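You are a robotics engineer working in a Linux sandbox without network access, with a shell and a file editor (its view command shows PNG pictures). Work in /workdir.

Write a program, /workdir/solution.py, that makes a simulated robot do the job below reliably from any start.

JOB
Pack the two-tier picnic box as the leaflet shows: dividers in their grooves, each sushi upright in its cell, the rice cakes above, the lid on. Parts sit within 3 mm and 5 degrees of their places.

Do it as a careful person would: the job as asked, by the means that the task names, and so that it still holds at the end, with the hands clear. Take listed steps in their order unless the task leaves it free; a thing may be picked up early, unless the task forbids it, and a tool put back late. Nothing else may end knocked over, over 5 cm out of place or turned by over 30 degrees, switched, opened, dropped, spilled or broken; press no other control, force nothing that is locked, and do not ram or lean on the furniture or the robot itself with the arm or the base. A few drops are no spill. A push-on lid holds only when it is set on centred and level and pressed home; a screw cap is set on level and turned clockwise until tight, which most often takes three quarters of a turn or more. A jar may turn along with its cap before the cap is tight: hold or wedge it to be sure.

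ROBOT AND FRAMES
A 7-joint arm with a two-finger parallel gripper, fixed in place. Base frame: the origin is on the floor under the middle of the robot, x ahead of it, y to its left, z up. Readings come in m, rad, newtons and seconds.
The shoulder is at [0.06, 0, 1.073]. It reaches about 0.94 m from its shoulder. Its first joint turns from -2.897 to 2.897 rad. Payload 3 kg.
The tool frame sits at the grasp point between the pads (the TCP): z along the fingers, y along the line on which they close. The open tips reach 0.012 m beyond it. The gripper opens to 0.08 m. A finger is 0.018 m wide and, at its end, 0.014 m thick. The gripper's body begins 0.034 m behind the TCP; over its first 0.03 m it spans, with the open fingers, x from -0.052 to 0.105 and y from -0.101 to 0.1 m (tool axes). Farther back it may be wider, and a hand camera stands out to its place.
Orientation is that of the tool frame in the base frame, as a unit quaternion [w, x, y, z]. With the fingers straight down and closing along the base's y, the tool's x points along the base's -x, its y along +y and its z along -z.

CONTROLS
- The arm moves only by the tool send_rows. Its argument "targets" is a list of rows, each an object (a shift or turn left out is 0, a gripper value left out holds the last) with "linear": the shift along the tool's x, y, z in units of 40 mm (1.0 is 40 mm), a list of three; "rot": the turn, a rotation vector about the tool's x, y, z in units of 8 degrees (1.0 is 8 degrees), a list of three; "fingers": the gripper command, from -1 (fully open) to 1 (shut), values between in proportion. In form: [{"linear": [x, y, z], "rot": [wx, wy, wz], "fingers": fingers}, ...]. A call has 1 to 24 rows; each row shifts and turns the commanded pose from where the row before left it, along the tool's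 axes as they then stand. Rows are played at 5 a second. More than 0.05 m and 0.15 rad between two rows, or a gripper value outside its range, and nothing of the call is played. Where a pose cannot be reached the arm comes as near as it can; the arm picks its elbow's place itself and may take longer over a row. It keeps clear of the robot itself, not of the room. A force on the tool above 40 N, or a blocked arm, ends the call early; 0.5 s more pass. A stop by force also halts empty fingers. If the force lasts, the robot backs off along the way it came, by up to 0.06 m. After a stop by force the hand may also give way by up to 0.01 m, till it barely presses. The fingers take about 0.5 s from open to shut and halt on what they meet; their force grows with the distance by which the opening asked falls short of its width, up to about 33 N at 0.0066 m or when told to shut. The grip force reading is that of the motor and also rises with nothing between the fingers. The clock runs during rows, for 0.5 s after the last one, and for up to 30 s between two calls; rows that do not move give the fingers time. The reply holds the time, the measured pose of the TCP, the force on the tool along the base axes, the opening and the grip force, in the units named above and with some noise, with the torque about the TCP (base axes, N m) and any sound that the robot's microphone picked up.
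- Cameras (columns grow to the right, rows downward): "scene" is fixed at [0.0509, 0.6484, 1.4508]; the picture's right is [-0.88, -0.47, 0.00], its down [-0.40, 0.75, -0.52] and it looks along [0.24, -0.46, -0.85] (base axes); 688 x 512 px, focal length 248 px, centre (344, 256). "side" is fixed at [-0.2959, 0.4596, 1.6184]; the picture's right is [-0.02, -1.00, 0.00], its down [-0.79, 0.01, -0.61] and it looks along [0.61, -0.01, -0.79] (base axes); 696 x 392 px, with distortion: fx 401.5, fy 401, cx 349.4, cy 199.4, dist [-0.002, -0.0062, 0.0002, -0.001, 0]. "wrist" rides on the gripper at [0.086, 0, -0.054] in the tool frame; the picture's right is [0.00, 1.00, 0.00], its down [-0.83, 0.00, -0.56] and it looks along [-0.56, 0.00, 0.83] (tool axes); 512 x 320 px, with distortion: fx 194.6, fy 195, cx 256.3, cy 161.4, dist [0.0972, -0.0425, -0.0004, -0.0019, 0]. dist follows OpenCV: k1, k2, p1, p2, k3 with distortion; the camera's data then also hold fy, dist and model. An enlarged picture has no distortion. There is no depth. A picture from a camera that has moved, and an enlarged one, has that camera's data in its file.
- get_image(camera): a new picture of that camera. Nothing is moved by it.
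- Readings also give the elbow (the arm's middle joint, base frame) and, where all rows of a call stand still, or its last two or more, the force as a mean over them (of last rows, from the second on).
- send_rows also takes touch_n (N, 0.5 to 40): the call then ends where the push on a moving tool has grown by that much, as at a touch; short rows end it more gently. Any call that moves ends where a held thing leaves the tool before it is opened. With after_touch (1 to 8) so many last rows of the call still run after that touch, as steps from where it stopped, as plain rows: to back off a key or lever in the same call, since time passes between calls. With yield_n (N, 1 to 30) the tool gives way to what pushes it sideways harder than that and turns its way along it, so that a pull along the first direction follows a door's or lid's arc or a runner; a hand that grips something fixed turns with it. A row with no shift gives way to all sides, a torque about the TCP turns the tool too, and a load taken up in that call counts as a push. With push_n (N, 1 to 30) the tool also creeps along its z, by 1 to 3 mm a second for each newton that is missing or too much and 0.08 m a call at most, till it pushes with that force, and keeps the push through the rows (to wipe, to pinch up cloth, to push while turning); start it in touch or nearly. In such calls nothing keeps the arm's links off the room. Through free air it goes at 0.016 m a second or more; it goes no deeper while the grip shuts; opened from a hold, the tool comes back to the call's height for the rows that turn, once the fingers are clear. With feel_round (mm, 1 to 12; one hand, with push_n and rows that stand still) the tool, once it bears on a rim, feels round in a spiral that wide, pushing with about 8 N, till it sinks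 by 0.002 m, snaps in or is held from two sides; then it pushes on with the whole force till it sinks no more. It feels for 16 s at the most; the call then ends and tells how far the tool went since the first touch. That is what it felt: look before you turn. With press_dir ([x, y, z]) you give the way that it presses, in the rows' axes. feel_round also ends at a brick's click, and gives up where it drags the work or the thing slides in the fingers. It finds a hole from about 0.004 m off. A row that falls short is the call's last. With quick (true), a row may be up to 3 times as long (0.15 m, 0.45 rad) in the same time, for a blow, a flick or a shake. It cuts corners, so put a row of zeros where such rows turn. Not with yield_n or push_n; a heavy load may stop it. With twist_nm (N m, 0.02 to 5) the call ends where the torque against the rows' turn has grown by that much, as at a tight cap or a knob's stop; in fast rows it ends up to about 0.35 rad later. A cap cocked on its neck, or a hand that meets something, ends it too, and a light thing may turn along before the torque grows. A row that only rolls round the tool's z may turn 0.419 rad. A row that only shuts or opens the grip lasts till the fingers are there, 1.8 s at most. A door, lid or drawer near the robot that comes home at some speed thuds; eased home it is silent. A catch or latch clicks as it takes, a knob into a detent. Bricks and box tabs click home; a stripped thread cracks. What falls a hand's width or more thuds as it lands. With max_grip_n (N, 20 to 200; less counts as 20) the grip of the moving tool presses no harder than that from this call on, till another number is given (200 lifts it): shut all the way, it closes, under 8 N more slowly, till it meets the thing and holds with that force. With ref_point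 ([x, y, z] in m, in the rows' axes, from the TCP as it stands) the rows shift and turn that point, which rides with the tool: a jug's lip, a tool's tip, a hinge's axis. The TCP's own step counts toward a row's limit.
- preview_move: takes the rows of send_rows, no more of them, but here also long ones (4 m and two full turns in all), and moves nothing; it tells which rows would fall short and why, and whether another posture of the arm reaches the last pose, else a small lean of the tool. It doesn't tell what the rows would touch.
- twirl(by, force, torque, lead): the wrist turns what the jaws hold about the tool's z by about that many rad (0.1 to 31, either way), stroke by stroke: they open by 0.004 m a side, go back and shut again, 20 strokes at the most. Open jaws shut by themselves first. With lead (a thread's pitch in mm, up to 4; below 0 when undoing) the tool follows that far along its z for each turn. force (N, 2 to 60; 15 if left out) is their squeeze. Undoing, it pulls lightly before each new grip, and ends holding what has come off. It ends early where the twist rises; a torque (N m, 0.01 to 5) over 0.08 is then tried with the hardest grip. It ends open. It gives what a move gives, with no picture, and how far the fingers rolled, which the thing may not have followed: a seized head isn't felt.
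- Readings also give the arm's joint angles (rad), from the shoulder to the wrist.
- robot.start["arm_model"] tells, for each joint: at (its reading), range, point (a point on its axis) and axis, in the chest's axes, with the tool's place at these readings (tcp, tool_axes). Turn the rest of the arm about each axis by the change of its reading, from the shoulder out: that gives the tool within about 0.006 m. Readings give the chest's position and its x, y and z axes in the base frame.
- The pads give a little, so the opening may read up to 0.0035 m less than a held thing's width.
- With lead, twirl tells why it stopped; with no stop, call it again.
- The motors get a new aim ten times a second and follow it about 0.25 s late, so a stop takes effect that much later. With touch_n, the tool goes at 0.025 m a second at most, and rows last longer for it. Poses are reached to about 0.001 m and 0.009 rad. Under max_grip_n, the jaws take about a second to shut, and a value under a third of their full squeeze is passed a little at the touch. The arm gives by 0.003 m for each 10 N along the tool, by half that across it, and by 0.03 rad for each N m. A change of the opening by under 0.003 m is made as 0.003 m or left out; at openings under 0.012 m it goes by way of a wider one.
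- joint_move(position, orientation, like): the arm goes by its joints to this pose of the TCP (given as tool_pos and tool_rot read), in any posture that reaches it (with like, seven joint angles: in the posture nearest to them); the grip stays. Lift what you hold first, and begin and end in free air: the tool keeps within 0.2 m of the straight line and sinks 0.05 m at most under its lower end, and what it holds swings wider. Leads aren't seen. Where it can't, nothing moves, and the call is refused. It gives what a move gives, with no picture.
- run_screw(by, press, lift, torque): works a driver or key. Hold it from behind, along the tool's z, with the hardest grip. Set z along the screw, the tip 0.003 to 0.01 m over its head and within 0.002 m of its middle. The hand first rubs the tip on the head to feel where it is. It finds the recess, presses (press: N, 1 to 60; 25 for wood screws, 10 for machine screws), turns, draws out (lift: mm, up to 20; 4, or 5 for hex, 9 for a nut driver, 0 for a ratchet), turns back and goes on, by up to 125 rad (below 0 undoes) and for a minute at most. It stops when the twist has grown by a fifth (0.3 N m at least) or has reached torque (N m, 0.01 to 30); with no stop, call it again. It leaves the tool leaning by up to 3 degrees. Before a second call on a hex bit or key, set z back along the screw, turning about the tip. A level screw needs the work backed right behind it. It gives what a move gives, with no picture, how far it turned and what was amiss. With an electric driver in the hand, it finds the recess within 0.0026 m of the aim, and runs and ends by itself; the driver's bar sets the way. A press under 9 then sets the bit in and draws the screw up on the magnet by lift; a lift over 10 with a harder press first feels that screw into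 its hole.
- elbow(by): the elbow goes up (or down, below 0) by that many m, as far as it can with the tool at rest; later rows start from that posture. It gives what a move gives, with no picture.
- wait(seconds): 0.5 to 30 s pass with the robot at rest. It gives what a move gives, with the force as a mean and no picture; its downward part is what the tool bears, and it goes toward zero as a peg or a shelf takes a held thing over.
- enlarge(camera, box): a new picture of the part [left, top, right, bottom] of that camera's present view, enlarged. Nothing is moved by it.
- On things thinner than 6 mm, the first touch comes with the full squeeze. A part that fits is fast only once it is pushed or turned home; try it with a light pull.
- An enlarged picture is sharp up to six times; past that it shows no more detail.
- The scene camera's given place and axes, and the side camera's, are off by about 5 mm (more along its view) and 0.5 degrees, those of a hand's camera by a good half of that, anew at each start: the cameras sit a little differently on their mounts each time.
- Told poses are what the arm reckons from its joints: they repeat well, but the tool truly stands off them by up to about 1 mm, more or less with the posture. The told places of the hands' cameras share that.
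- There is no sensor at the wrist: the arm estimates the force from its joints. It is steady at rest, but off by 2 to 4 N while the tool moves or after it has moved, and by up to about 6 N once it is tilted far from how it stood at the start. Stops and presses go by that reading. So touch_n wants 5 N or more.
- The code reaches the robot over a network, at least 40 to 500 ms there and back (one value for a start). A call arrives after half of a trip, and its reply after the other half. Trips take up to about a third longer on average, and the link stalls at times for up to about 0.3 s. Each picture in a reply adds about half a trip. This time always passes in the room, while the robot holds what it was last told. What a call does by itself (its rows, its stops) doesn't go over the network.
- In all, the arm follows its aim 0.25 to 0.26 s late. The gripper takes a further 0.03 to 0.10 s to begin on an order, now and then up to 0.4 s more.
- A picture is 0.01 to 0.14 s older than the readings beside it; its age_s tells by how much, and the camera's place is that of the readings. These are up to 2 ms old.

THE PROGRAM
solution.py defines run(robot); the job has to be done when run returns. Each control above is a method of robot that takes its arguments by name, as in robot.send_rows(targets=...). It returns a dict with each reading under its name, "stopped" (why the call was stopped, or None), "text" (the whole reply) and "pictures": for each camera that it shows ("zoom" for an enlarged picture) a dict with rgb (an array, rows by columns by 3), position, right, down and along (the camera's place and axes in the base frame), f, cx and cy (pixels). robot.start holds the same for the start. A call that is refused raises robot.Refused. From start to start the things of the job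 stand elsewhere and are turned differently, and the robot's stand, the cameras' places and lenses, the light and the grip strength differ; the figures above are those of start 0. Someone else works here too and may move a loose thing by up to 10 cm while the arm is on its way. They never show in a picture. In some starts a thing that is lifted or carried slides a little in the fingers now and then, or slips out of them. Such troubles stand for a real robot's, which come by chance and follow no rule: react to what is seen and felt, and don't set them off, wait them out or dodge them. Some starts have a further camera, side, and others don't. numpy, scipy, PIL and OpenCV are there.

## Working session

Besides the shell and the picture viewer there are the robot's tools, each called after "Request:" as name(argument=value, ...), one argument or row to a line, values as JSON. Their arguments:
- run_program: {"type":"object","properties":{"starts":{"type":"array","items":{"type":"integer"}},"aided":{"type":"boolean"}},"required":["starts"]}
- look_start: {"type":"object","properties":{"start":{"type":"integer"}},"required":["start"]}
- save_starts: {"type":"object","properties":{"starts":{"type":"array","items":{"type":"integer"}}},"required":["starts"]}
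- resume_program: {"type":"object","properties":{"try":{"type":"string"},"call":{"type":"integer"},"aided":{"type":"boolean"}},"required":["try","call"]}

Start 0 reads:
time_s: 0.0
tool_pos: [0.5269, 0.0566, 1.0624]
tool_rot: [-0.001, 0.0, 1.0, 0.0]
ft_force: [0.0, 0.0, 0.0]
torque: [0.0, 0.0, 0.0]
opening: 0.0799
gripper_force: 0.0
joint angles: [0.112, -0.218, 0.009, 2.339, 0.002, 1.023, 0.119]
elbow: [0.072, 0.002, 1.399]
chest position: [0.0001, 0.0, 1.073]
chest axes: [[1.0, 0.0, 0.0], [0.0, 1.0, 0.0], [0.0, 0.0, 1.0]]
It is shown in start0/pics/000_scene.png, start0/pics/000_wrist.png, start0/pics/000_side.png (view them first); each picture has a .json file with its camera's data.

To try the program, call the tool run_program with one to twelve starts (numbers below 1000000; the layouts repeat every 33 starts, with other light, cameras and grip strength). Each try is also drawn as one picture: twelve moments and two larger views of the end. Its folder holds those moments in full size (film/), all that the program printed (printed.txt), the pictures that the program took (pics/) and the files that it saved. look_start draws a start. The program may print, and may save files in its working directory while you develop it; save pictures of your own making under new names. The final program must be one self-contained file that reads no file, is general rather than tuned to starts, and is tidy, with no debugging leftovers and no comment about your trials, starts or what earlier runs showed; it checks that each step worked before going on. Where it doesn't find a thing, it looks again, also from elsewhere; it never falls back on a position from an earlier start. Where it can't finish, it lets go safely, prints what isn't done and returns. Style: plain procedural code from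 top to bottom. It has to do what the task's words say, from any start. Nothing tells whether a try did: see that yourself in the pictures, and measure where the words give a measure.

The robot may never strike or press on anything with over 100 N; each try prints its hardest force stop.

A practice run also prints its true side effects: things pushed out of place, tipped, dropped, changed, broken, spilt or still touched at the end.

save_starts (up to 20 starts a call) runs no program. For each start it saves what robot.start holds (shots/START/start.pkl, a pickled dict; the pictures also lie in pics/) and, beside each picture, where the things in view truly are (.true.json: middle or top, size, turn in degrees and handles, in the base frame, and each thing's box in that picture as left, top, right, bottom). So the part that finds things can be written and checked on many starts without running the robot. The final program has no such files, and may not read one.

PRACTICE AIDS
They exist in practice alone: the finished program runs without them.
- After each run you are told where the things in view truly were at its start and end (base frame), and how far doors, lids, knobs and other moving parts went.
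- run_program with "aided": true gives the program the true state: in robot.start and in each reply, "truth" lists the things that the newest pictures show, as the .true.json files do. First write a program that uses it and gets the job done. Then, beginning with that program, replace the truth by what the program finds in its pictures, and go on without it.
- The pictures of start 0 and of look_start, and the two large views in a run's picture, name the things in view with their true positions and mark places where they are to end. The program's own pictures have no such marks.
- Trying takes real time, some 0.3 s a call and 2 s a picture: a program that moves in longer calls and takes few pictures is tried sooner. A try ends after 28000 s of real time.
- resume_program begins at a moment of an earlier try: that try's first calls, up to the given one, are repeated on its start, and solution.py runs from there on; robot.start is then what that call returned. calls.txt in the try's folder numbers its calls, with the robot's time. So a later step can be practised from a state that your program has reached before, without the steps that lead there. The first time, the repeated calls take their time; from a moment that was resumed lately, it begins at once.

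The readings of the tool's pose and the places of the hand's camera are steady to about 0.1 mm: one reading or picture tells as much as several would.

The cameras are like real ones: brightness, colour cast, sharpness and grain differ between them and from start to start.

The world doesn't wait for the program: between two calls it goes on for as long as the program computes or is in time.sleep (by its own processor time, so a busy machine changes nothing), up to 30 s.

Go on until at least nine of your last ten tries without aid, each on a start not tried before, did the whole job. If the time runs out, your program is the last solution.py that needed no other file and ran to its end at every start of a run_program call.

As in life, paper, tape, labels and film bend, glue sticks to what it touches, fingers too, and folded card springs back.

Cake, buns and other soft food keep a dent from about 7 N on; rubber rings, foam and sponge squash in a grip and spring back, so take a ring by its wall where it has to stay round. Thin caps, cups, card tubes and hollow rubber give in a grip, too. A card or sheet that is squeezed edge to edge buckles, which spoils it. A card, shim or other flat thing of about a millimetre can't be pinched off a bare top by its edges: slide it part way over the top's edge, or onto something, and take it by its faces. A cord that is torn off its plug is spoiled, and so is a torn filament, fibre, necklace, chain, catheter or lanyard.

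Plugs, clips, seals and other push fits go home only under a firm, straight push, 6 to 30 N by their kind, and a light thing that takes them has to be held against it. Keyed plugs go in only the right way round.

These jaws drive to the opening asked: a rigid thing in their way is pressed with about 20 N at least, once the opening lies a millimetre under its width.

```bash
cd /workdir; ls -laR . | head -50; cat start0/pics/*.json; nproc; free -g; python3 -c "import cv2, scipy, numpy, sys; print(cv2.__version__, scipy.__version__, numpy.__version__, sys.version)"
```

```text
.:
total 16
drwxr-xr-x  4 agent agent 4096 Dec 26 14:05 .
drwxr-xr-x 22 root  root  4096 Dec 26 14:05 ..
drwxr-xr-x  2 agent agent 4096 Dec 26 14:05 pics
drwxr-xr-x  3 agent agent 4096 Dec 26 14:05 start0

./pics:
total 8
drwxr-xr-x 2 agent agent 4096 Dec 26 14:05 .
drwxr-xr-x 4 agent agent 4096 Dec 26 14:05 ..

./start0:
total 12
drwxr-xr-x 3 agent agent 4096 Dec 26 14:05 .
drwxr-xr-x 4 agent agent 4096 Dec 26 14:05 ..
drwxr-xr-x 2 agent agent 4096 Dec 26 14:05 pics

./start0/pics:
total 1136
drwxr-xr-x 2 agent agent   4096 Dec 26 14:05 .
drwxr-xr-x 3 agent agent   4096 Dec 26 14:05 ..
-rw-r--r-- 1 agent agent    197 Jan  1  1970 000_scene.json
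-rw-r--r-- 1 agent agent 519944 Jan  1  1970 000_scene.png
-rw-r--r-- 1 agent agent    278 Jan  1  1970 000_side.json
-rw-r--r-- 1 agent agent 379483 Jan  1  1970 000_side.png
-rw-r--r-- 1 agent agent    273 Jan  1  1970 000_wrist.json
-rw-r--r-- 1 agent agent 240247 Jan  1  1970 000_wrist.png
{"position": [0.0509, 0.6484, 1.4508], "right": [-0.884, -0.4675, 0.0], "down": [-0.3989, 0.7542, -0.5215], "along": [0.2438, -0.461, -0.8532], "f": 247.7, "cx": 344.0, "cy": 256.0, "age_s": 0.088}{"position": [-0.2959, 0.4596, 1.6184], "right": [-0.0183, -0.9998, 0.0], "down": [-0.7947, 0.0146, -0.6069], "along": [0.6068, -0.0111, -0.7948], "f": 401.5, "cx": 349.4, "cy": 199.4, "fy": 401.0, "dist": [-0.002, -0.0062, 0.0002, -0.001, 0], "model": "radial", "age_s": 0.105}{"position": [0.4406, 0.0559, 1.1168], "right": [-0.0001, 1.0, 0.0001], "down": [0.828, 0.0001, 0.5606], "along": [0.5606, 0.0001, -0.828], "f": 194.6, "cx": 256.3, "cy": 161.4, "fy": 195.0, "dist": [0.0972, -0.0425, -0.0004, -0.0019, 0], "model": "radial", "age_s": 0.084}2
               total        used        free      shared  buff/cache   available
Mem:               3           0           3           0           0           3
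Swap:              0           0           0
4.12.0 1.16.1 2.3.5 3.13.15 (main, Aug  5 2026, 12:25:43) [GCC 15.3.0]
```

View /workdir/start0/pics/000_scene.png

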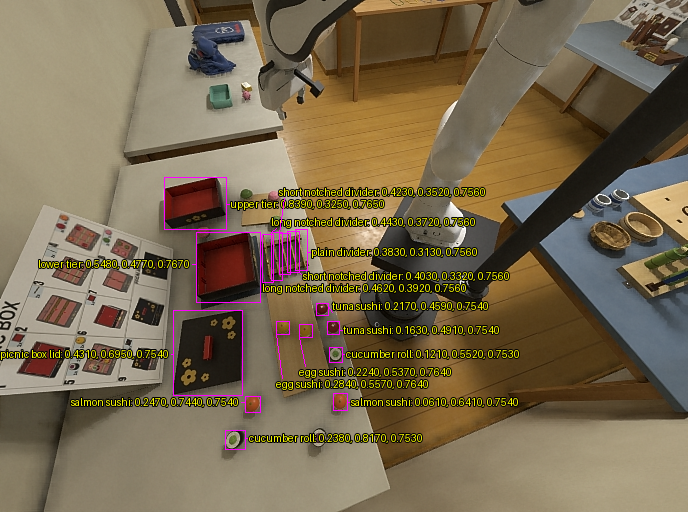

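View /workdir/start0/pics/000_wrist.png

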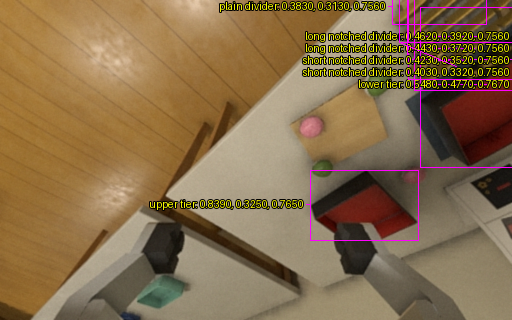

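View /workdir/start0/pics/000_side.png

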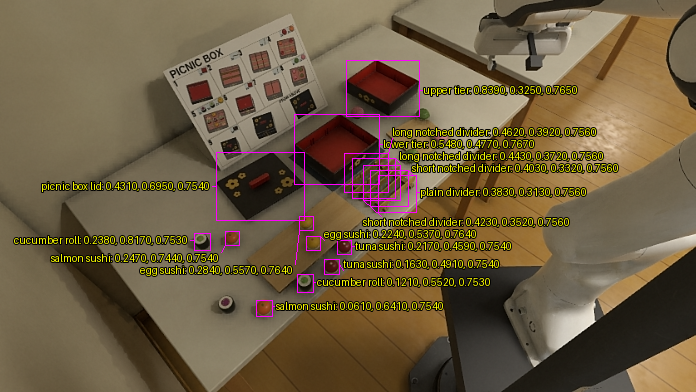

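Request:
save_starts(
  starts=[0,1,2,3,4,5,6,7,8,9,10,11,12,13,14,15,16,17,18,19],
)

```text
shots/0: start.pkl, pics/000_scene.true.json, pics/000_wrist.true.json, pics/000_side.true.json
shots/1: start.pkl, pics/000_scene.true.json, pics/000_wrist.true.json, pics/000_side.true.json
shots/2: start.pkl, pics/000_scene.true.json, pics/000_wrist.true.json, pics/000_side.true.json
shots/3: start.pkl, pics/000_scene.true.json, pics/000_wrist.true.json, pics/000_side.true.json
shots/4: start.pkl, pics/000_scene.true.json, pics/000_wrist.true.json, pics/000_side.true.json
shots/5: start.pkl, pics/000_scene.true.json, pics/000_wrist.true.json, pics/000_side.true.json
shots/6: start.pkl, pics/000_scene.true.json, pics/000_wrist.true.json, pics/000_side.true.json
shots/7: start.pkl, pics/000_scene.true.json, pics/000_wrist.true.json, pics/000_side.true.json
shots/8: start.pkl, pics/000_scene.true.json, pics/000_wrist.true.json, pics/000_side.true.json
shots/9: start.pkl, pics/000_scene.true.json, pics/000_wrist.true.json, pics/000_side.true.json
shots/10: start.pkl, pics/000_scene.true.json, pics/000_wrist.true.json, pics/000_side.true.json
shots/11: start.pkl, pics/000_scene.true.json, pics/000_wrist.true.json, pics/000_side.true.json
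shots/12: start.pkl, pics/000_scene.true.json, pics/000_wrist.true.json, pics/000_side.true.json
shots/13: start.pkl, pics/000_scene.true.json, pics/000_wrist.true.json, pics/000_side.true.json
shots/14: start.pkl, pics/000_scene.true.json, pics/000_wrist.true.json, pics/000_side.true.json
shots/15: start.pkl, pics/000_scene.true.json, pics/000_wrist.true.json, pics/000_side.true.json
shots/16: start.pkl, pics/000_scene.true.json, pics/000_wrist.true.json, pics/000_side.true.json
shots/17: start.pkl, pics/000_scene.true.json, pics/000_wrist.true.json, pics/000_side.true.json
shots/18: start.pkl, pics/000_scene.true.json, pics/000_wrist.true.json, pics/000_side.true.json
shots/19: start.pkl, pics/000_scene.true.json, pics/000_wrist.true.json, pics/000_side.true.json
```

Request:
look_start(
  start=1,
)

```text
time_s: 0.0
tool_pos: [0.1652, 0.4856, 1.0246]
tool_rot: [0.0, 0.0, 1.0, -0.001]
ft_force: [0.0, 0.0, 0.0]
torque: [0.0, 0.0, 0.0]
opening: 0.08
gripper_force: 0.1
joint angles: [1.34, -0.094, 0.017, 2.307, 0.002, 0.93, 1.356]
elbow: [0.071, 0.051, 1.3951]
chest position: [-0.0001, -0.0001, 1.073]
chest axes: [[1.0, -0.0002, 0.0], [0.0002, 1.0, 0.0], [0.0, 0.0, 1.0]]
pictures: runs/002_start1/pics/000_scene.png, runs/002_start1/pics/000_wrist.png, runs/002_start1/pics/000_side.png
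```

```bash
cd /workdir; ls -R shots/0 runs; cat shots/0/pics/000_scene.true.json; echo; python3 -c "
import pickle
s=pickle.load(open('shots/0/start.pkl','rb'))
for k,v in s.items():
    if k!='pictures': print(k,':',v)
for k,v in s['pictures'].items(): print(k,{a:(b if a!='rgb' else b.shape) for a,b in v.items()})
"
```

```text
runs:
002_start1

runs/002_start1:
pics

runs/002_start1/pics:
000_scene.json
000_scene.png
000_side.json
000_side.png
000_wrist.json
000_wrist.png

shots/0:
pics
start.pkl

shots/0/pics:
000_scene.json
000_scene.png
000_scene.true.json
000_side.json
000_side.png
000_side.true.json
000_wrist.json
000_wrist.png
000_wrist.true.json
{"time_s": 0.0, "things": [{"name": "lower tier", "centre": [0.548, 0.477, 0.767], "size": [0.19, 0.166, 0.05], "yaw": -45.0, "tilt": 0, "foot_top_z": [0.742, 0.792], "box": [196, 232, 260, 302]}, {"name": "upper tier", "centre": [0.839, 0.325, 0.765], "size": [0.19, 0.166, 0.05], "yaw": -132.0, "tilt": 0, "foot_top_z": [0.74, 0.79], "box": [164, 177, 226, 229]}, {"name": "picnic box lid", "centre": [0.431, 0.695, 0.754], "size": [0.19, 0.166, 0.028], "yaw": -51.0, "tilt": 0, "foot_top_z": [0.74, 0.768], "box": [173, 310, 242, 395]}, {"name": "long notched divider", "centre": [0.462, 0.392, 0.756], "size": [0.179, 0.004, 0.024], "yaw": -45.0, "tilt": 0, "foot_top_z": [0.744, 0.768], "box": [262, 234, 273, 282]}, {"name": "long notched divider", "centre": [0.443, 0.372, 0.756], "size": [0.179, 0.004, 0.024], "yaw": -45.0, "tilt": 0, "foot_top_z": [0.744, 0.768], "box": [271, 232, 282, 280]}, {"name": "short notched divider", "centre": [0.423, 0.352, 0.756], "size": [0.155, 0.004, 0.024], "yaw": -45.0, "tilt": 0, "foot_top_z": [0.744, 0.768], "box": [279, 233, 290, 274]}, {"name": "short notched divider", "centre": [0.403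, 0.332, 0.756], "size": [0.155, 0.004, 0.024], "yaw": -45.0, "tilt": 0, "foot_top_z": [0.744, 0.768], "box": [287, 231, 299, 272]}, {"name": "plain divider", "centre": [0.383, 0.313, 0.756], "size": [0.155, 0.004, 0.024], "yaw": -45.0, "tilt": 0, "foot_top_z": [0.744, 0.768], "box": [295, 229, 307, 270]}, {"name": "salmon sushi", "centre": [0.247, 0.744, 0.754], "size": [0.034, 0.034, 0.028], "yaw": 139.0, "tilt": 0, "foot_top_z": [0.74, 0.768], "box": [245, 396, 260, 412]}, {"name": "salmon sushi", "centre": [0.061, 0.641, 0.754], "size": [0.034, 0.034, 0.028], "yaw": 1.0, "tilt": 0, "foot_top_z": [0.74, 0.768], "box": [333, 393, 347, 410]}, {"name": "tuna sushi", "centre": [0.163, 0.491, 0.754], "size": [0.034, 0.034, 0.028], "yaw": -77.0, "tilt": 0, "foot_top_z": [0.74, 0.768], "box": [327, 321, 339, 334]}, {"name": "tuna sushi", "centre": [0.217, 0.459, 0.754], "size": [0.034, 0.034, 0.028], "yaw": -59.0, "tilt": 0, "foot_top_z": [0.74, 0.768], "box": [316, 303, 328, 315]}, {"name": "egg sushi", "centre": [0.224, 0.537, 0.764], "size": [0.034, 0.034, 0.028], "yaw": -61.0, "tilt": 0, "foot_top_z": [0.75, 0.778], "box": [299, 324, 312, 337]}, {"name": "egg sushi", "centre": [0.284, 0.557, 0.764], "size": [0.034, 0.034, 0.028], "yaw": 5.0, "tilt": 0, "foot_top_z": [0.75, 0.778], "box": [276, 321, 289, 334]}, {"name": "cucumber roll", "centre": [0.238, 0.817, 0.753], "size": [0.034, 0.034, 0.027], "yaw": -75.0, "tilt": 0, "foot_top_z": [0.74, 0.767], "box": [225, 430, 245, 449]}, {"name": "cucumber roll", "centre": [0.121, 0.552, 0.753], "size": [0.034, 0.034, 0.027], "yaw": -130.0, "tilt": 0, "foot_top_z": [0.74, 0.767], "box": [329, 347, 342, 362]}]}
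stopped : None
text : time_s: 0.0
tool_pos: [0.5269, 0.0566, 1.0624]
tool_rot: [-0.001, 0.0, 1.0, 0.0]
ft_force: [0.0, 0.0, 0.0]
torque: [0.0, 0.0, 0.0]
opening: 0.0799
gripper_force: 0.0
joint angles: [0.112, -0.218, 0.009, 2.339, 0.002, 1.023, 0.119]
elbow: [0.072, 0.002, 1.399]
chest position: [0.0001, 0.0, 1.073]
chest axes: [[1.0, 0.0, 0.0], [0.0, 1.0, 0.0], [0.0, 0.0, 1.0]]
time_s : 0.0
tool_pos : [0.5269, 0.0566, 1.0624]
tool_rot : [-0.001, 0.0, 1.0, 0.0]
ft_force : [0.0, 0.0, 0.0]
torque : [0.0, 0.0, 0.0]
opening : 0.0799
gripper_force : 0.0
joint angles : [0.112, -0.218, 0.009, 2.339, 0.002, 1.023, 0.119]
elbow : [0.072, 0.002, 1.399]
chest position : [0.0001, 0.0, 1.073]
chest axes : [[1.0, 0.0, 0.0], [0.0, 1.0, 0.0], [0.0, 0.0, 1.0]]
arm_model : {'at': [0.11135, -0.21869, 0.00908, 2.33822, 0.00227, 1.02311, 0.11851], 'range': [[-2.86234, 2.86234], [-1.72788, 1.72788], [-2.86234, 2.86234], [0.10472, 3.03687], [-2.86234, 2.86234], [-0.57596, 3.12414], [-3.64774, 2.07694]], 'point': [[0.06, 0.0, 0.0], [0.06, 0.0, 0.0], [-0.0081, -0.0076, 0.3085], [0.0718, 0.0021, 0.3264], [0.4398, 0.0463, 0.1965], [0.4398, 0.0463, 0.1965], [0.5271, 0.0567, 0.0894]], 'axis': [[0.0, 0.0, 1.0], [-0.1111, 0.9938, 0.0], [-0.2156, -0.0241, 0.9762], [-0.1199, 0.9928, -0.002], [0.8472, 0.1013, -0.5216], [-0.1187, 0.9929, -0.0001], [-0.0011, -0.0002, -1.0]], 'slides': [False, False, False, False, False, False, False], 'tcp': [0.527, 0.0567, -0.0106], 'tool_axes': [[-1.0, -0.0004, 0.0011], [-0.0005, 1.0, -0.0002], [-0.0011, -0.0002, -1.0]]}
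scene {'position': array([0.0509, 0.6484, 1.4508]), 'right': array([-0.884 , -0.4675,  0.    ]), 'down': array([-0.3989,  0.7542, -0.5215]), 'along': array([ 0.2438, -0.461 , -0.8532]), 'f': 247.7, 'cx': 344.0, 'cy': 256.0, 'age_s': 0.088, 'rgb': (512, 688, 3)}
wrist {'position': array([0.4406, 0.0559, 1.1168]), 'right': array([-1.e-04,  1.e+00,  1.e-04]), 'down': array([8.280e-01, 1.000e-04, 5.606e-01]), 'along': array([ 5.606e-01,  1.000e-04, -8.280e-01]), 'f': 194.6, 'cx': 256.3, 'cy': 161.4, 'fy': 195.0, 'dist': array([ 0.0972, -0.0425, -0.0004, -0.0019,  0.    ]), 'model': 'radial', 'age_s': 0.084, 'rgb': (320, 512, 3)}
side {'position': array([-0.2959,  0.4596,  1.6184]), 'right': array([-0.0183, -0.9998,  0.    ]), 'down': array([-0.7947,  0.0146, -0.6069]), 'along': array([ 0.6068, -0.0111, -0.7948]), 'f': 401.5, 'cx': 349.4, 'cy': 199.4, 'fy': 401.0, 'dist': array([-0.002 , -0.0062,  0.0002, -0.001 ,  0.    ]), 'model': 'radial', 'age_s': 0.105, 'rgb': (392, 696, 3)}
```

View /workdir/runs/002_start1/pics/000_scene.png

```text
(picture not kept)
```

View /workdir/runs/002_start1/pics/000_wrist.png

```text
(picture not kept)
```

```bash
cd /workdir; mkdir -p tmp; cat > tmp/ov.py <<'E'
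import pickle, json, numpy as np, cv2, glob
ims=[]
for s in range(20):
    st=pickle.load(open(f'shots/{s}/start.pkl','rb'))
    p=st['pictures']
    print(s, st['tool_pos'], st['tool_rot'], {k:(np.round(v['position'],2).tolist(), v['rgb'].shape[:2], v['f']) for k,v in p.items()}, st['chest position'])
    th={}
    for f in glob.glob(f'shots/{s}/pics/*.true.json'):
        for t in json.load(open(f))['things']:
            th[(t['name'],tuple(t['centre']))]=t
    for k,t in sorted(th.items()):
        if 'sushi' in k[0] or 'roll' in k[0]: continue
        print('    ',t['name'],t['centre'],t['size'],t['yaw'],t['tilt'])
    print('    ',[ (k[0]) for k in sorted(th) if 'sushi' in k[0] or 'roll' in k[0]])
    im=cv2.resize(p['scene']['rgb'],(688,512)); 
    cv2.putText(im,str(s),(10,30),0,1,(255,255,0),2)
    ims.append(im)
for j in range(0,20,6):
    a=ims[j:j+6]; a+= [np.zeros_like(a[0])]*(6-len(a))
    cv2.imwrite(f'tmp/ov{j//6}.png',np.vstack([np.hstack(a[:3]),np.hstack(a[3:])])[...,::-1])
E
python3 tmp/ov.py | head -120
```

```text
0 [0.5269, 0.0566, 1.0624] [-0.001, 0.0, 1.0, 0.0] {'scene': ([0.05, 0.65, 1.45], (512, 688), 247.7), 'wrist': ([0.44, 0.06, 1.12], (320, 512), 194.6), 'side': ([-0.3, 0.46, 1.62], (392, 696), 401.5)} [0.0001, 0.0, 1.073]
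     long notched divider [0.443, 0.372, 0.756] [0.179, 0.004, 0.024] -45.0 0
     long notched divider [0.462, 0.392, 0.756] [0.179, 0.004, 0.024] -45.0 0
     lower tier [0.548, 0.477, 0.767] [0.19, 0.166, 0.05] -45.0 0
     picnic box lid [0.431, 0.695, 0.754] [0.19, 0.166, 0.028] -51.0 0
     plain divider [0.383, 0.313, 0.756] [0.155, 0.004, 0.024] -45.0 0
     short notched divider [0.403, 0.332, 0.756] [0.155, 0.004, 0.024] -45.0 0
     short notched divider [0.423, 0.352, 0.756] [0.155, 0.004, 0.024] -45.0 0
     upper tier [0.839, 0.325, 0.765] [0.19, 0.166, 0.05] -132.0 0
     ['cucumber roll', 'cucumber roll', 'egg sushi', 'egg sushi', 'salmon sushi', 'salmon sushi', 'tuna sushi', 'tuna sushi']
1 [0.1652, 0.4856, 1.0246] [0.0, 0.0, 1.0, -0.001] {'scene': ([0.4, -0.5, 1.29], (512, 688), 311.6), 'wrist': ([0.08, 0.48, 1.08], (320, 512), 194.6), 'side': ([0.79, -0.17, 1.71], (392, 696), 342.6)} [-0.0001, -0.0001, 1.073]
     long notched divider [0.443, 0.23, 0.756] [0.179, 0.004, 0.024] -45.0 0
     long notched divider [0.463, 0.25, 0.756] [0.179, 0.004, 0.024] -45.0 0
     lower tier [0.548, 0.336, 0.767] [0.19, 0.166, 0.05] -45.0 0
     picnic box lid [0.39, 0.513, 0.754] [0.19, 0.166, 0.028] -45.0 0
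     plain divider [0.383, 0.171, 0.756] [0.155, 0.004, 0.024] -45.0 0
     short notched divider [0.403, 0.191, 0.756] [0.155, 0.004, 0.024] -45.0 0
     short notched divider [0.423, 0.211, 0.756] [0.155, 0.004, 0.024] -45.0 0
     upper tier [0.775, 0.144, 0.765] [0.19, 0.166, 0.05] -36.0 0
     ['cucumber roll', 'cucumber roll', 'egg sushi', 'egg sushi', 'salmon sushi', 'salmon sushi', 'tuna sushi', 'tuna sushi']
2 [0.4007, 0.0885, 1.0593] [-0.001, 0.0, 1.0, 0.0] {'scene': ([0.05, 0.65, 1.29], (512, 688), 267.8), 'wrist': ([0.31, 0.09, 1.11], (320, 512), 194.6), 'side': ([-0.08, 0.5, 1.7], (392, 696), 412.4)} [-0.0, -0.0001, 1.0731]
     long notched divider [0.549, 0.337, 0.756] [0.179, 0.004, 0.024] -45.0 0
     long notched divider [0.569, 0.356, 0.756] [0.179, 0.004, 0.024] -45.0 0
     lower tier [0.664, 0.496, 0.767] [0.19, 0.166, 0.05] -46.0 0
     picnic box lid [0.469, 0.657, 0.754] [0.19, 0.166, 0.028] -33.0 0
     plain divider [0.489, 0.277, 0.756] [0.155, 0.004, 0.024] -45.0 0
     short notched divider [0.509, 0.297, 0.756] [0.155, 0.004, 0.024] -45.0 0
     short notched divider [0.529, 0.317, 0.756] [0.155, 0.004, 0.024] -45.0 0
     upper tier [0.866, 0.295, 0.765] [0.19, 0.166, 0.05] 41.0 0
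     ['cucumber roll', 'cucumber roll', 'egg sushi', 'egg sushi', 'salmon sushi', 'salmon sushi', 'tuna sushi', 'tuna sushi']
3 [0.4505, -0.0246, 1.0885] [0.0, 0.0, 1.0, 0.0] {'scene': ([0.4, 0.5, 1.29], (512, 688), 230.6), 'wrist': ([0.36, -0.02, 1.14], (320, 512), 194.6), 'side': ([-0.34, 0.3, 1.51], (392, 696), 431.9)} [0.0001, 0.0, 1.0728]
     long notched divider [0.478, 0.266, 0.756] [0.179, 0.004, 0.024] -45.0 0
     long notched divider [0.498, 0.286, 0.756] [0.179, 0.004, 0.024] -45.0 0
     lower tier [0.644, 0.361, 0.767] [0.19, 0.166, 0.05] -150.0 0
     picnic box lid [0.453, 0.594, 0.754] [0.19, 0.166, 0.028] -43.0 0
     plain divider [0.419, 0.206, 0.756] [0.155, 0.004, 0.024] -45.0 0
     short notched divider [0.438, 0.226, 0.756] [0.155, 0.004, 0.024] -45.0 0
     short notched divider [0.458, 0.246, 0.756] [0.155, 0.004, 0.024] -45.0 0
     upper tier [0.863, 0.152, 0.765] [0.19, 0.166, 0.05] 71.0 0
     ['cucumber roll', 'cucumber roll', 'egg sushi', 'egg sushi', 'salmon sushi', 'salmon sushi', 'tuna sushi', 'tuna sushi']
4 [0.0853, 0.4736, 1.0894] [0.0, 0.0, 1.0, 0.001] {'scene': ([0.22, 0.5, 1.45], (512, 688), 230.6), 'wrist': ([-0.0, 0.47, 1.14], (320, 512), 194.6), 'side': ([0.52, -0.2, 1.67], (392, 696), 408.9)} [0.0, 0.0, 1.0731]
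     long notched divider [0.407, 0.266, 0.756] [0.179, 0.004, 0.024] -45.0 0
     long notched divider [0.427, 0.286, 0.756] [0.179, 0.004, 0.024] -45.0 0
     lower tier [0.537, 0.396, 0.767] [0.19, 0.166, 0.05] 111.0 0
     picnic box lid [0.381, 0.572, 0.754] [0.19, 0.166, 0.028] -144.0 0
     plain divider [0.348, 0.206, 0.756] [0.155, 0.004, 0.024] -45.0 0
     short notched divider [0.368, 0.226, 0.756] [0.155, 0.004, 0.024] -45.0 0
     short notched divider [0.387, 0.246, 0.756] [0.155, 0.004, 0.024] -45.0 0
     upper tier [0.712, 0.209, 0.765] [0.19, 0.166, 0.05] 133.0 0
     ['cucumber roll', 'cucumber roll', 'egg sushi', 'egg sushi', 'salmon sushi', 'salmon sushi', 'tuna sushi', 'tuna sushi']
5 [0.4321, 0.2211, 1.0505] [0.0, 0.0, 1.0, 0.0] {'scene': ([0.22, 0.65, 1.45], (512, 688), 258.2), 'wrist': ([0.35, 0.22, 1.1], (320, 512), 194.6), 'side': ([0.45, -0.47, 1.55], (392, 696), 457.7)} [0.0001, -0.0003, 1.0729]
     long notched divider [0.407, 0.266, 0.756] [0.179, 0.004, 0.024] -45.0 0
     long notched divider [0.427, 0.286, 0.756] [0.179, 0.004, 0.024] -45.0 0
     lower tier [0.568, 0.377, 0.767] [0.19, 0.166, 0.05] -140.0 0
     picnic box lid [0.364, 0.567, 0.754] [0.19, 0.166, 0.028] -41.0 0
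     plain divider [0.348, 0.206, 0.756] [0.155, 0.004, 0.024] -45.0 0
     short notched divider [0.368, 0.226, 0.756] [0.155, 0.004, 0.024] -45.0 0
     short notched divider [0.388, 0.246, 0.756] [0.155, 0.004, 0.024] -45.0 0
     upper tier [0.835, 0.193, 0.765] [0.19, 0.166, 0.05] 69.0 0
     ['cucumber roll', 'cucumber roll', 'egg sushi', 'egg sushi', 'salmon sushi', 'salmon sushi', 'tuna sushi', 'tuna sushi']
6 [0.4372, 0.2114, 1.0807] [0.001, -0.002, 1.0, -0.001] {'scene': ([0.4, 0.5, 1.45], (512, 688), 230.6), 'wrist': ([0.35, 0.21, 1.13], (320, 512), 194.6), 'side': ([0.95, -0.53, 1.56], (392, 696), 530.9)} [0.0001, 0.0002, 1.0727]
     long notched divider [0.513, 0.372, 0.756] [0.179, 0.004, 0.024] -45.0 0
     long notched divider [0.533, 0.392, 0.756] [0.179, 0.004, 0.024] -45.0 0
     lower tier [0.643, 0.528, 0.767] [0.19, 0.166, 0.05] 42.0 0
     picnic box lid [0.456, 0.679, 0.754] [0.19, 0.166, 0.028] -46.0 0
     plain divider [0.454, 0.313, 0.756] [0.155, 0.004, 0.024] -45.0 0
     short notched divider [0.474, 0.332, 0.756] [0.155, 0.004, 0.024] -45.0 0
     short notched divider [0.494, 0.352, 0.756] [0.155, 0.004, 0.024] -45.0 0
     upper tier [0.778, 0.361, 0.765] [0.19, 0.166, 0.05] -137.0 0
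     ['cucumber roll', 'cucumber roll', 'egg sushi', 'egg sushi', 'salmon sushi', 'salmon sushi', 'tuna sushi', 'tuna sushi']
7 [0.4614, 0.2092, 1.0209] [0.0, 0.0, 1.0, 0.0] {'scene': ([0.05, -0.5, 1.45], (512, 688), 295.2), 'wrist': ([0.38, 0.21, 1.08], (320, 512), 194.6), 'side': ([-0.16, 0.41, 1.59], (392, 696), 437.1)} [0.0002, -0.0001, 1.0731]
     long notched divider [0.549, 0.337, 0.756] [0.179, 0.004, 0.024] -45.0 0
     long notched divider [0.569, 0.356, 0.756] [0.179, 0.004, 0.024] -45.0 0
     lower tier [0.654, 0.442, 0.767] [0.19, 0.166, 0.05] -45.0 0
     picnic box lid [0.484, 0.636, 0.754] [0.19, 0.166, 0.028] -36.0 0
     plain divider [0.489, 0.277, 0.756] [0.155, 0.004, 0.024] -45.0 0
     short notched divider [0.509, 0.297, 0.756] [0.155, 0.004, 0.024] -45.0 0
     short notched divider [0.529, 0.317, 0.756] [0.155, 0.004, 0.024] -45.0 0
     upper tier [0.82, 0.311, 0.765] [0.19, 0.166, 0.05] -136.0 0
     ['cucumber roll', 'cucumber roll', 'egg sushi', 'egg sushi', 'salmon sushi', 'salmon sushi', 'tuna sushi', 'tuna sushi']
8 [0.0802, 0.4164, 1.0345] [0.0, 0.001, 1.0, -0.001] {'scene': ([0.4, -0.65, 1.45], (512, 688), 279.5), 'wrist': ([-0.01, 0.42, 1.09], (320, 512), 194.6), 'side': ([0.95, -0.28, 1.52], (392, 696), 428.5)} [0.0001, -0.0001, 1.0729]
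     long notched divider [0.584, 0.301, 0.756] [0.179, 0.004, 0.024] -45.0 0
     long notched divider [0.604, 0.321, 0.756] [0.179, 0.004, 0.024] -45.0 0
     lower tier [0.689, 0.407, 0.767] [0.19, 0.166, 0.05] -45.0 0
     picnic box lid [0.569, 0.59, 0.754] [0.19, 0.166, 0.028] 48.0 0
     plain divider [0.525, 0.242, 0.756] [0.155, 0.004, 0.024] -45.0 0
     short notched divider [0.544, 0.262, 0.756] [0.155, 0.004, 0.024] -45.0 0
     short notched divider [0.564, 0.281, 0.756] [0.155, 0.004, 0.024] -45.0 0
     upper tier [0.908, 0.241, 0.765] [0.19, 0.166, 0.05] 147.0 0
     ['cucumber roll', 'cucumber roll', 'egg sushi', 'egg sushi', 'salmon sushi', 'salmon sushi', 'tuna sushi', 'tuna sushi']
9 [0.4278, 0.1947, 1.0168] [0.0, -0.001, 1.0, 0.0] {'scene': ([0.4, -0.65, 1.45], (512, 688), 281.5), 'wrist': ([0.34, 0.19, 1.07], (320, 512), 194.6), 'side': ([0.56, -0.56, 1.45], (392, 696), 477.3)} [0.0001, 0.0002, 1.0729]
     long notched divider [0.478, 0.195, 0.756] [0.179, 0.004, 0.024] -45.0 0
     long notched divider [0.498, 0.215, 0.756] [0.179, 0.004, 0.024] -45.0 0
     lower tier [0.583, 0.3, 0.767] [0.19, 0.166, 0.05] -45.0 0
     picnic box lid [0.417, 0.488, 0.754] [0.19, 0.166, 0.028] -47.0 0
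     plain divider [0.419, 0.136, 0.756] [0.155, 0.004, 0.024] -45.0 0
     short notched divider [0.438, 0.155, 0.756] [0.155, 0.004, 0.024] -45.0 0
     short notched divider [0.458, 0.175, 0.756] [0.155, 0.004, 0.024] -45.0 0
     upper tier [0.793, 0.154, 0.765] [0.19, 0.166, 0.05] -44.0 0
     ['cucumber roll', 'cucumber roll', 'egg sushi', 'egg sushi', 'salmon sushi', 'salmon sushi', 'tuna sushi', 'tuna sushi']
10 [0.148, 0.4633, 1.0859] [0.0, 0.0, 1.0, 0.0] {'scene': ([0.4, 0.5, 1.45], (512, 688), 281.3), 'wrist': ([0.06, 0.46, 1.14], (320, 512), 194.6), 'side': ([0.49, -0.46, 1.94], (392, 696), 530.9)} [-0.0001, -0.0, 1.0729]
     long notched divider [0.478, 0.266, 0.756] [0.179, 0.004, 0.024] -45.0 0
     long notched divider [0.498, 0.286, 0.756] [0.179, 0.004, 0.024] -45.0 0
     lower tier [0.587, 0.386, 0.767] [0.19, 0.166, 0.05] 134.0 0
     picnic box lid [0.417, 0.559, 0.754] [0.19, 0.166, 0.028] -47.0 0
     plain divider [0.419, 0.206, 0.756] [0.155, 0.004, 0.024] -45.0 0
     short notched divider [0.438, 0.226, 0.756] [0.155, 0.004, 0.024] -45.0 0
     short notched divider [0.458, 0.246, 0.756] [0.155, 0.004, 0.024] -45.0 0
     upper tier [0.805, 0.201, 0.765] [0.19, 0.166, 0.05] -53.0 0
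     ['cucumber roll', 'cucumber roll', 'egg sushi', 'egg sushi', 'salmon sushi', 'salmon sushi', 'tuna sushi', 'tuna sushi']
11 [0.1661, 0.4136, 1.0768] [0.0, 0.001, 1.0, 0.0] {'scene': ([0.4, -0.65, 1.45], (512, 688), 351.5), 'wrist': ([0.08, 0.41, 1.13], (320, 512), 194.6), 'side': ([0.5, -0.32, 1.52], (392, 696), 413.3)} [-0.0002, 0.0001, 1.0731]
     long notched divider [0.513, 0.372, 0.756] [0.179, 0.004, 0.024] -45.0 0
     long notched divider [0.533, 0.392, 0.756] [0.179, 0.004, 0.024] -45.0 0
     lower tier [0.619, 0.477, 0.767] [0.19, 0.166, 0.05] -45.0 0
     picnic box lid [0.47, 0.676, 0.754] [0.19, 0.166, 0.028] -40.0 0
     plain divider [0.454, 0.312, 0.756] [0.155, 0.004, 0.024] -45.0 0
     short notched divider [0.474, 0.332, 0.756] [0.155, 0.004, 0.024] -45.0 0
     short notched divider [0.494, 0.352, 0.756] [0.155, 0.004, 0.024] -45.0 0
     upper tier [0.818, 0.341, 0.765] [0.19, 0.166, 0.05] -42.0 0
     ['cucumber roll', 'cucumber roll', 'egg sushi', 'egg sushi', 'salmon sushi', 'salmon sushi', 'tuna sushi', 'tuna sushi']Exception ignored on flushing sys.stdout:
BrokenPipeError: [Errno 32] Broken pipe
```

View /workdir/tmp/ov0.png

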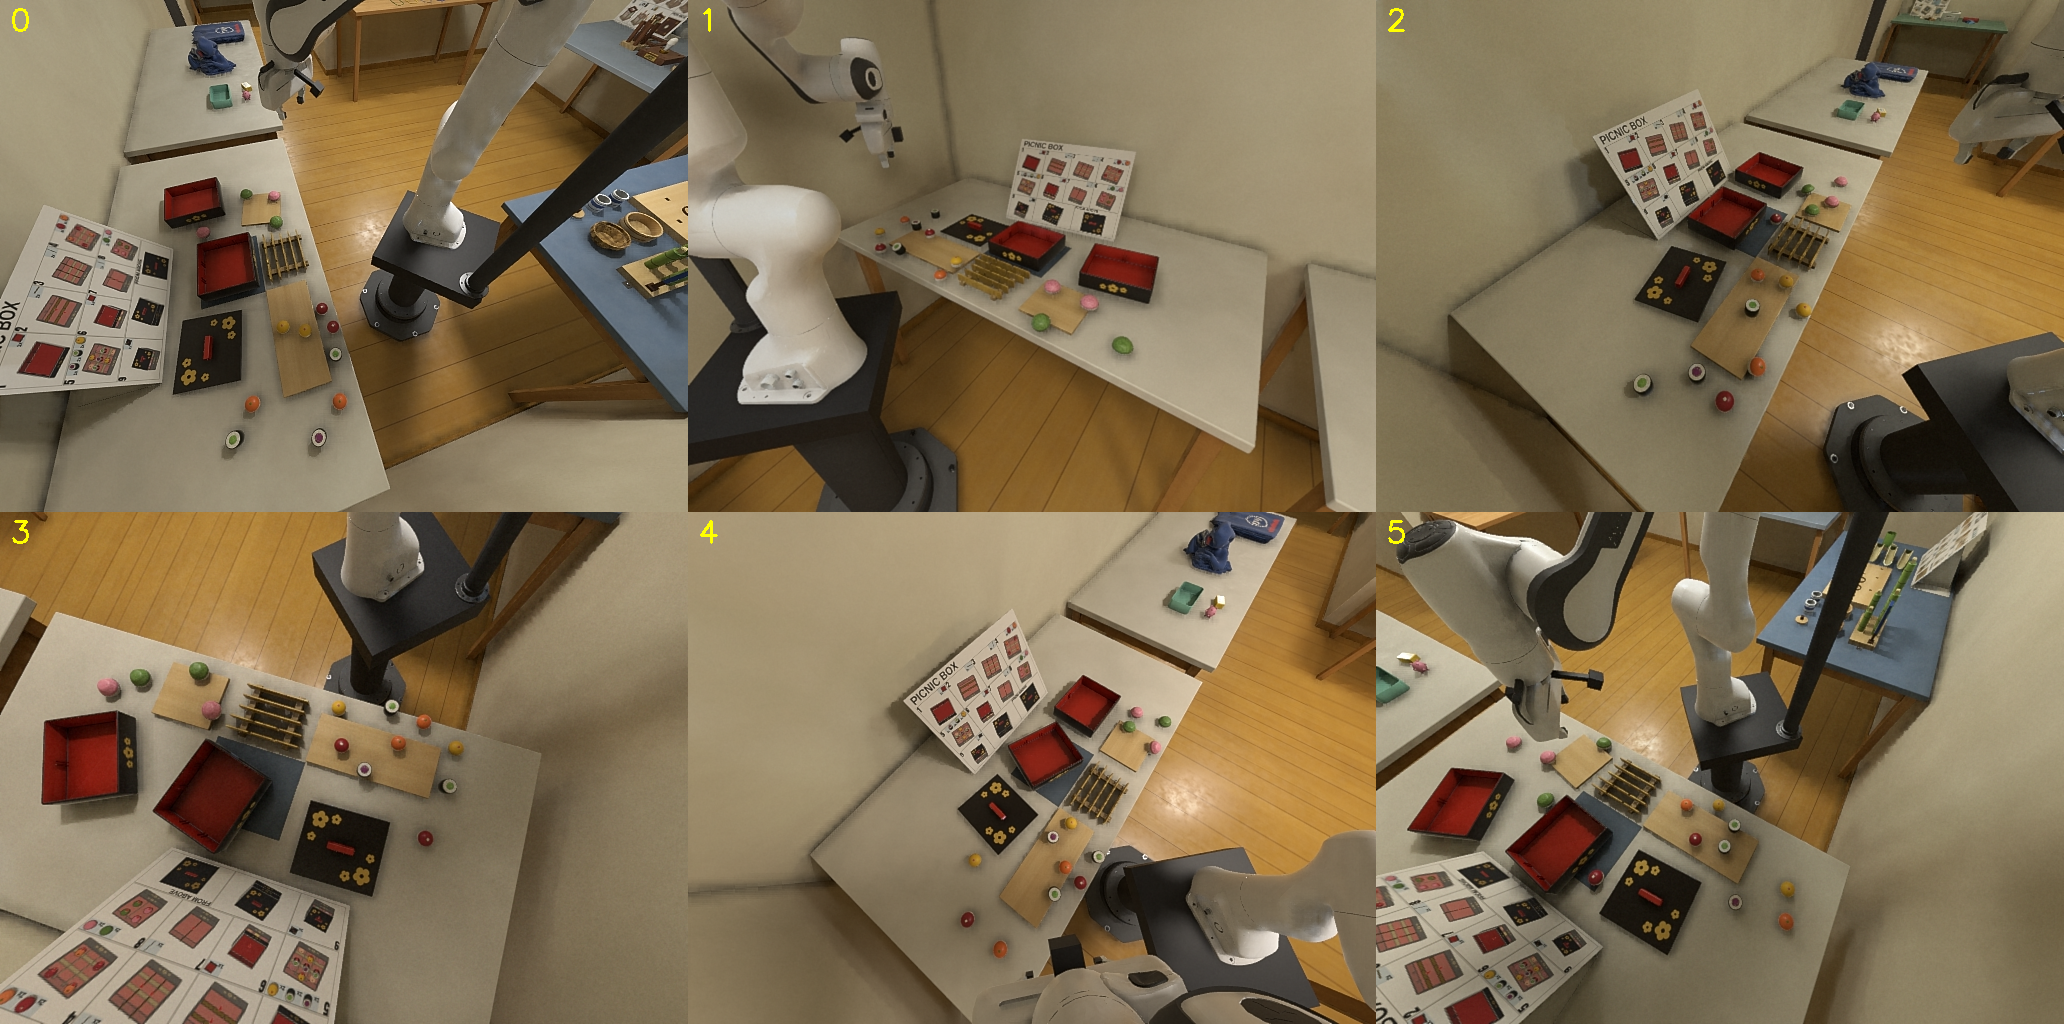

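```bash
cd /workdir; python3 tmp/ov.py > tmp/ov.txt; grep -E "^[0-9]|tier|lid" tmp/ov.txt | tail -32 | cut -c1-230; cat > solution.py <<'E'
import numpy as np, cv2, json
def run(robot):
    print(json.dumps(robot.start.get('truth'))[:3000])
    r=robot.enlarge(camera='scene', box=[315,130,455,245])
    print({k:v for k,v in r.items() if k not in('pictures','truth')})
    print({k:{a:(b if a!='rgb' else b.shape) for a,b in v.items()} for k,v in r['pictures'].items()})
    r=robot.enlarge(camera='wrist', box=[190,200,370,320])
    print({k:{a:(b if a!='rgb' else b.shape) for a,b in v.items()} for k,v in r['pictures'].items()})
    r=robot.send_rows(targets=[{'linear':[0,0,-0.5]}])
    print({k:v for k,v in r.items() if k not in('pictures','truth')})
    print({k:{a:(b if a!='rgb' else b.shape) for a,b in v.items()} for k,v in r['pictures'].items()})
    r=robot.preview_move(targets=[{'linear':[-10,0,0]},{'linear':[-10,0,0]},{'linear':[-10,0,0]}])
    print({k:v for k,v in r.items() if k not in('pictures','truth')})
    print([m for m in dir(robot) if not m.startswith('_')])
E
```

```text
12 [0.1407, 0.3734, 1.0106] [0.0, -0.001, 1.0, 0.0] {'scene': ([0.4, -0.65, 1.45], (512, 688), 306.0), 'wrist': ([0.05, 0.37, 1.06], (320, 512), 194.6), 'side': ([0.83, -0.73, 1.6], (392, 696), 530.9)} [0.0, -0.0002, 1.0731]
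     lower tier [0.649, 0.415, 0.767] [0.19, 0.166, 0.05] -128.0 0
     picnic box lid [0.425, 0.629, 0.754] [0.19, 0.166, 0.028] 40.0 0
     upper tier [0.853, 0.231, 0.765] [0.19, 0.166, 0.05] -25.0 0
13 [0.1699, 0.3623, 1.022] [0.0, 0.0, 1.0, 0.0] {'scene': ([0.4, -0.65, 1.45], (512, 688), 300.1), 'wrist': ([0.08, 0.36, 1.08], (320, 512), 194.6), 'side': ([0.76, -0.44, 1.94], (392, 696), 484.9)} [0.0, 0.0, 1.073]
     lower tier [0.619, 0.336, 0.767] [0.19, 0.166, 0.05] -45.0 0
     picnic box lid [0.453, 0.523, 0.754] [0.19, 0.166, 0.028] -47.0 0
     upper tier [0.821, 0.166, 0.765] [0.19, 0.166, 0.05] -44.0 0
14 [0.0694, 0.4919, 1.0486] [0.0, 0.0, 1.0, 0.0] {'scene': ([0.05, 0.65, 1.29], (512, 688), 272.0), 'wrist': ([-0.02, 0.49, 1.1], (320, 512), 194.6), 'side': ([0.57, -0.57, 1.76], (392, 696), 530.9)} [0.0001, 0.0002, 1.0729]
     lower tier [0.664, 0.482, 0.767] [0.19, 0.166, 0.05] -62.0 0
     picnic box lid [0.423, 0.748, 0.754] [0.19, 0.166, 0.028] -49.0 0
     upper tier [0.883, 0.285, 0.765] [0.19, 0.166, 0.05] 130.0 0
15 [0.3471, 0.4396, 1.0876] [0.002, -0.002, 1.0, 0.001] {'scene': ([0.4, -0.65, 1.45], (512, 688), 290.1), 'wrist': ([0.26, 0.44, 1.14], (320, 512), 194.6), 'side': ([0.75, -0.53, 1.42], (392, 696), 438.2)} [0.0, -0.0, 1.0729]
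     lower tier [0.69, 0.336, 0.767] [0.19, 0.166, 0.05] -45.0 0
     picnic box lid [0.539, 0.541, 0.754] [0.19, 0.166, 0.028] -138.0 0
     upper tier [0.913, 0.162, 0.765] [0.19, 0.166, 0.05] -39.0 0
16 [0.3239, 0.4312, 1.006] [-0.001, 0.0, 1.0, -0.001] {'scene': ([0.4, 0.65, 1.45], (512, 688), 259.1), 'wrist': ([0.24, 0.43, 1.06], (320, 512), 194.6), 'side': ([0.73, -0.24, 1.58], (392, 696), 350.5)} [0.0, -0.0, 1.073]
     lower tier [0.654, 0.442, 0.767] [0.19, 0.166, 0.05] -45.0 0
     picnic box lid [0.512, 0.629, 0.754] [0.19, 0.166, 0.028] 33.0 0
     upper tier [0.87, 0.279, 0.765] [0.19, 0.166, 0.05] -39.0 0
17 [0.3672, -0.1939, 1.0065] [0.0, 0.0, 1.0, 0.0] {'scene': ([0.4, -0.5, 1.29], (512, 688), 308.1), 'wrist': ([0.28, -0.19, 1.06], (320, 512), 194.6), 'side': ([0.47, -0.71, 1.58], (392, 696), 384.7)} [-0.0001, 0.0, 1.0728]
     lower tier [0.775, -0.15, 0.767] [0.19, 0.166, 0.05] -90.0 0
     picnic box lid [0.79, 0.1, 0.754] [0.19, 0.166, 0.028] -92.0 0
     upper tier [0.799, -0.414, 0.765] [0.19, 0.166, 0.05] -86.0 0
18 [0.0652, 0.3904, 1.0596] [-0.001, 0.001, 1.0, 0.001] {'scene': ([0.05, 0.5, 1.29], (512, 688), 354.9), 'wrist': ([-0.02, 0.39, 1.11], (320, 512), 194.6), 'side': ([1.08, -0.33, 1.39], (392, 696), 402.8)} [-0.0001, -0.0001, 1.07
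     lower tier [0.693, 0.408, 0.767] [0.19, 0.166, 0.05] -54.0 0
     picnic box lid [0.519, 0.568, 0.754] [0.19, 0.166, 0.028] -120.0 0
     upper tier [0.853, 0.219, 0.765] [0.19, 0.166, 0.05] -56.0 0
19 [0.1102, 0.4425, 0.9948] [0.0, 0.0, 1.0, 0.0] {'scene': ([0.4, -0.5, 1.45], (512, 688), 295.3), 'wrist': ([0.02, 0.44, 1.05], (320, 512), 194.6), 'side': ([0.59, -0.63, 1.7], (392, 696), 530.9)} [0.0, 0.0001, 1.0731]
     lower tier [0.619, 0.521, 0.767] [0.19, 0.166, 0.05] 136.0 0
     picnic box lid [0.439, 0.719, 0.754] [0.19, 0.166, 0.028] -126.0 0
     upper tier [0.801, 0.329, 0.765] [0.19, 0.166, 0.05] 47.0 0
```

Request:
run_program(
  starts=[1],
  aided=true,
)

```text
start 1: the program ran to its end; ended at 1 s after 4 calls; force stops 0; side effects: none; picture: runs/003_start1/film.png
truly, at the start (base frame, m): lower tier middle [0.548, 0.336, 0.767], turned -45.0 degrees; upper tier middle [0.775, 0.144, 0.765], turned -36.0 degrees; picnic box lid middle [0.39, 0.513, 0.754], turned -45.0 degrees; long notched divider middle [0.463, 0.25, 0.756], turned -45.0 degrees; long notched divider middle [0.443, 0.23, 0.756], turned -45.0 degrees; short notched divider middle [0.423, 0.211, 0.756], turned -45.0 degrees; short notched divider middle [0.403, 0.191, 0.756], turned -45.0 degrees; plain divider middle [0.383, 0.171, 0.756], turned -45.0 degrees; salmon sushi middle [0.279, 0.244, 0.754], turned -139.0 degrees; salmon sushi middle [0.134, 0.621, 0.754], turned -92.0 degrees; tuna sushi middle [0.083, 0.433, 0.754], turned 29.0 degrees; tuna sushi middle [0.236, 0.482, 0.764], turned 151.0 degrees; egg sushi middle [0.06, 0.545, 0.754], turned -128.0 degrees; egg sushi middle [0.325, 0.29, 0.764], turned 148.0 degrees; cucumber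 roll middle [0.243, 0.655, 0.753], turned 113.0 degrees; cucumber roll middle [0.145, 0.407, 0.759], turned -17.0 degrees
truly, at the end (base frame, m): lower tier middle [0.548, 0.336, 0.767], turned -45.0 degrees; upper tier middle [0.775, 0.144, 0.765], turned -36.0 degrees; picnic box lid middle [0.39, 0.513, 0.754], turned -45.0 degrees; long notched divider middle [0.463, 0.25, 0.756], turned -45.0 degrees; long notched divider middle [0.443, 0.23, 0.756], turned -45.0 degrees; short notched divider middle [0.423, 0.211, 0.756], turned -45.0 degrees; short notched divider middle [0.403, 0.191, 0.756], turned -45.0 degrees; plain divider middle [0.383, 0.171, 0.756], turned -45.0 degrees; salmon sushi middle [0.279, 0.244, 0.754], turned -139.0 degrees; salmon sushi middle [0.134, 0.621, 0.754], turned -92.0 degrees; tuna sushi middle [0.083, 0.433, 0.754], turned 29.0 degrees; tuna sushi middle [0.236, 0.482, 0.764], turned 151.0 degrees; egg sushi middle [0.06, 0.545, 0.754], turned -128.0 degrees; egg sushi middle [0.325, 0.29, 0.764], turned 148.0 degrees; cucumber roll middle [0.243, 0.655, 0.753], turned 113.0 degrees; cucumber roll middle [0.145, 0.407, 0.759], turned -17.0 degrees
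hi", "centre": [0.06, 0.545, 0.754], "size": [0.034, 0.034, 0.028], "yaw": -128.0, "tilt": 0, "foot_top_z": [0.74, 0.768]}, {"name": "egg sushi", "centre": [0.325, 0.29, 0.764], "size": [0.034, 0.034, 0.028], "yaw": 148.0, "tilt": 0, "foot_top_z": [0.75, 0.778]}, {"name": "cucumber roll", "centre": [0.243, 0.655, 0.753], "size": [0.034, 0.034, 0.027], "yaw": 113.0, "tilt": 0, "foot_top_z": [0.74, 0.767]}, {"name": "cucumber roll", "centre": [0.145, 0.407, 0.759], "size": [0.034, 0.034, 0.027], "yaw": -17.0, "tilt": 26, "foot_top_z": [0.737, 0.781]}]
{'stopped': None, 'text': '4.45 times; it has an f, cx and cy of its own', '4.45 times; it has an f, cx and cy of its own': ''}
{'zoom': {'position': array([ 0.4005, -0.4971,  1.2918]), 'right': array([ 0.9802, -0.198 ,  0.    ]), 'down': array([-0.1104, -0.5464, -0.8302]), 'along': array([ 0.1644,  0.8138, -0.5574]), 'f': 1387.1, 'cx': 161.5, 'cy': 561.0, 'age_s': 0.082, 'rgb': (512, 688, 3)}}
{'zoom': {'position': array([0.0793, 0.4849, 1.0787]), 'right': array([-8.e-04,  1.e+00, -2.e-04]), 'down': array([8.262e-01, 7.000e-04, 5.634e-01]), 'along': array([ 5.634e-01,  3.000e-04, -8.262e-01]), 'f': 545.1, 'cx': 192.0, 'cy': -105.1, 'age_s': 0.074, 'rgb': (320, 512, 3)}}
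{'stopped': None, 'text': "time_s: 1.1\ntool_pos: [0.165, 0.4856, 1.0446]\ntool_rot: [0.0, 0.0, 1.0, -0.001]\nft_force: [0.0, -0.2, -0.6]\ntorque: [-0.04, -0.14, 0.02]\nopening: 0.08\ngripper_force: 0.1\njoint angles: [1.335, -0.12, 0.023, 2.281, 0.003, 0.983, 1.356]\nelbow: [0.068, 0.043, 1.397]\njoints allow a turn about the tool's z of: [0.698, -5.061]\nchest position: [-0.0001, -0.0001, 1.073]\nchest axes: [[1.0, 0.0, 0.0], [0.0, 1.0, 0.0], [0.0, 0.0, 1.0]]", 'time_s': 1.1, 'tool_pos': [0.165, 0.4856, 1.0446], 'tool_rot': [0.0, 0.0, 1.0, -0.001], 'ft_force': [0.0, -0.2, -0.6], 'torque': [-0.04, -0.14, 0.02], 'opening': 0.08, 'gripper_force': 0.1, 'joint angles': [1.335, -0.12, 0.023, 2.281, 0.003, 0.983, 1.356], 'elbow': [0.068, 0.043, 1.397], "joints allow a turn about the tool's z of": [0.698, -5.061], 'chest position': [-0.0001, -0.0001, 1.073], 'chest axes': [[1.0, 0.0, 0.0], [0.0, 1.0, 0.0], [0.0, 0.0, 1.0]]}
{}
{'stopped': None, 'text': 'would fall short: row 2, 3 (row 2: the arm is stretched; short by 0.288 m and 0.0 rad; no clear posture reaches the last pose from here)', 'would fall short': 'row 2, 3 (row 2: the arm is stretched; short by 0.288 m and 0.0 rad; no clear posture reaches the last pose from here)'}
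['Refused', 'start']
```

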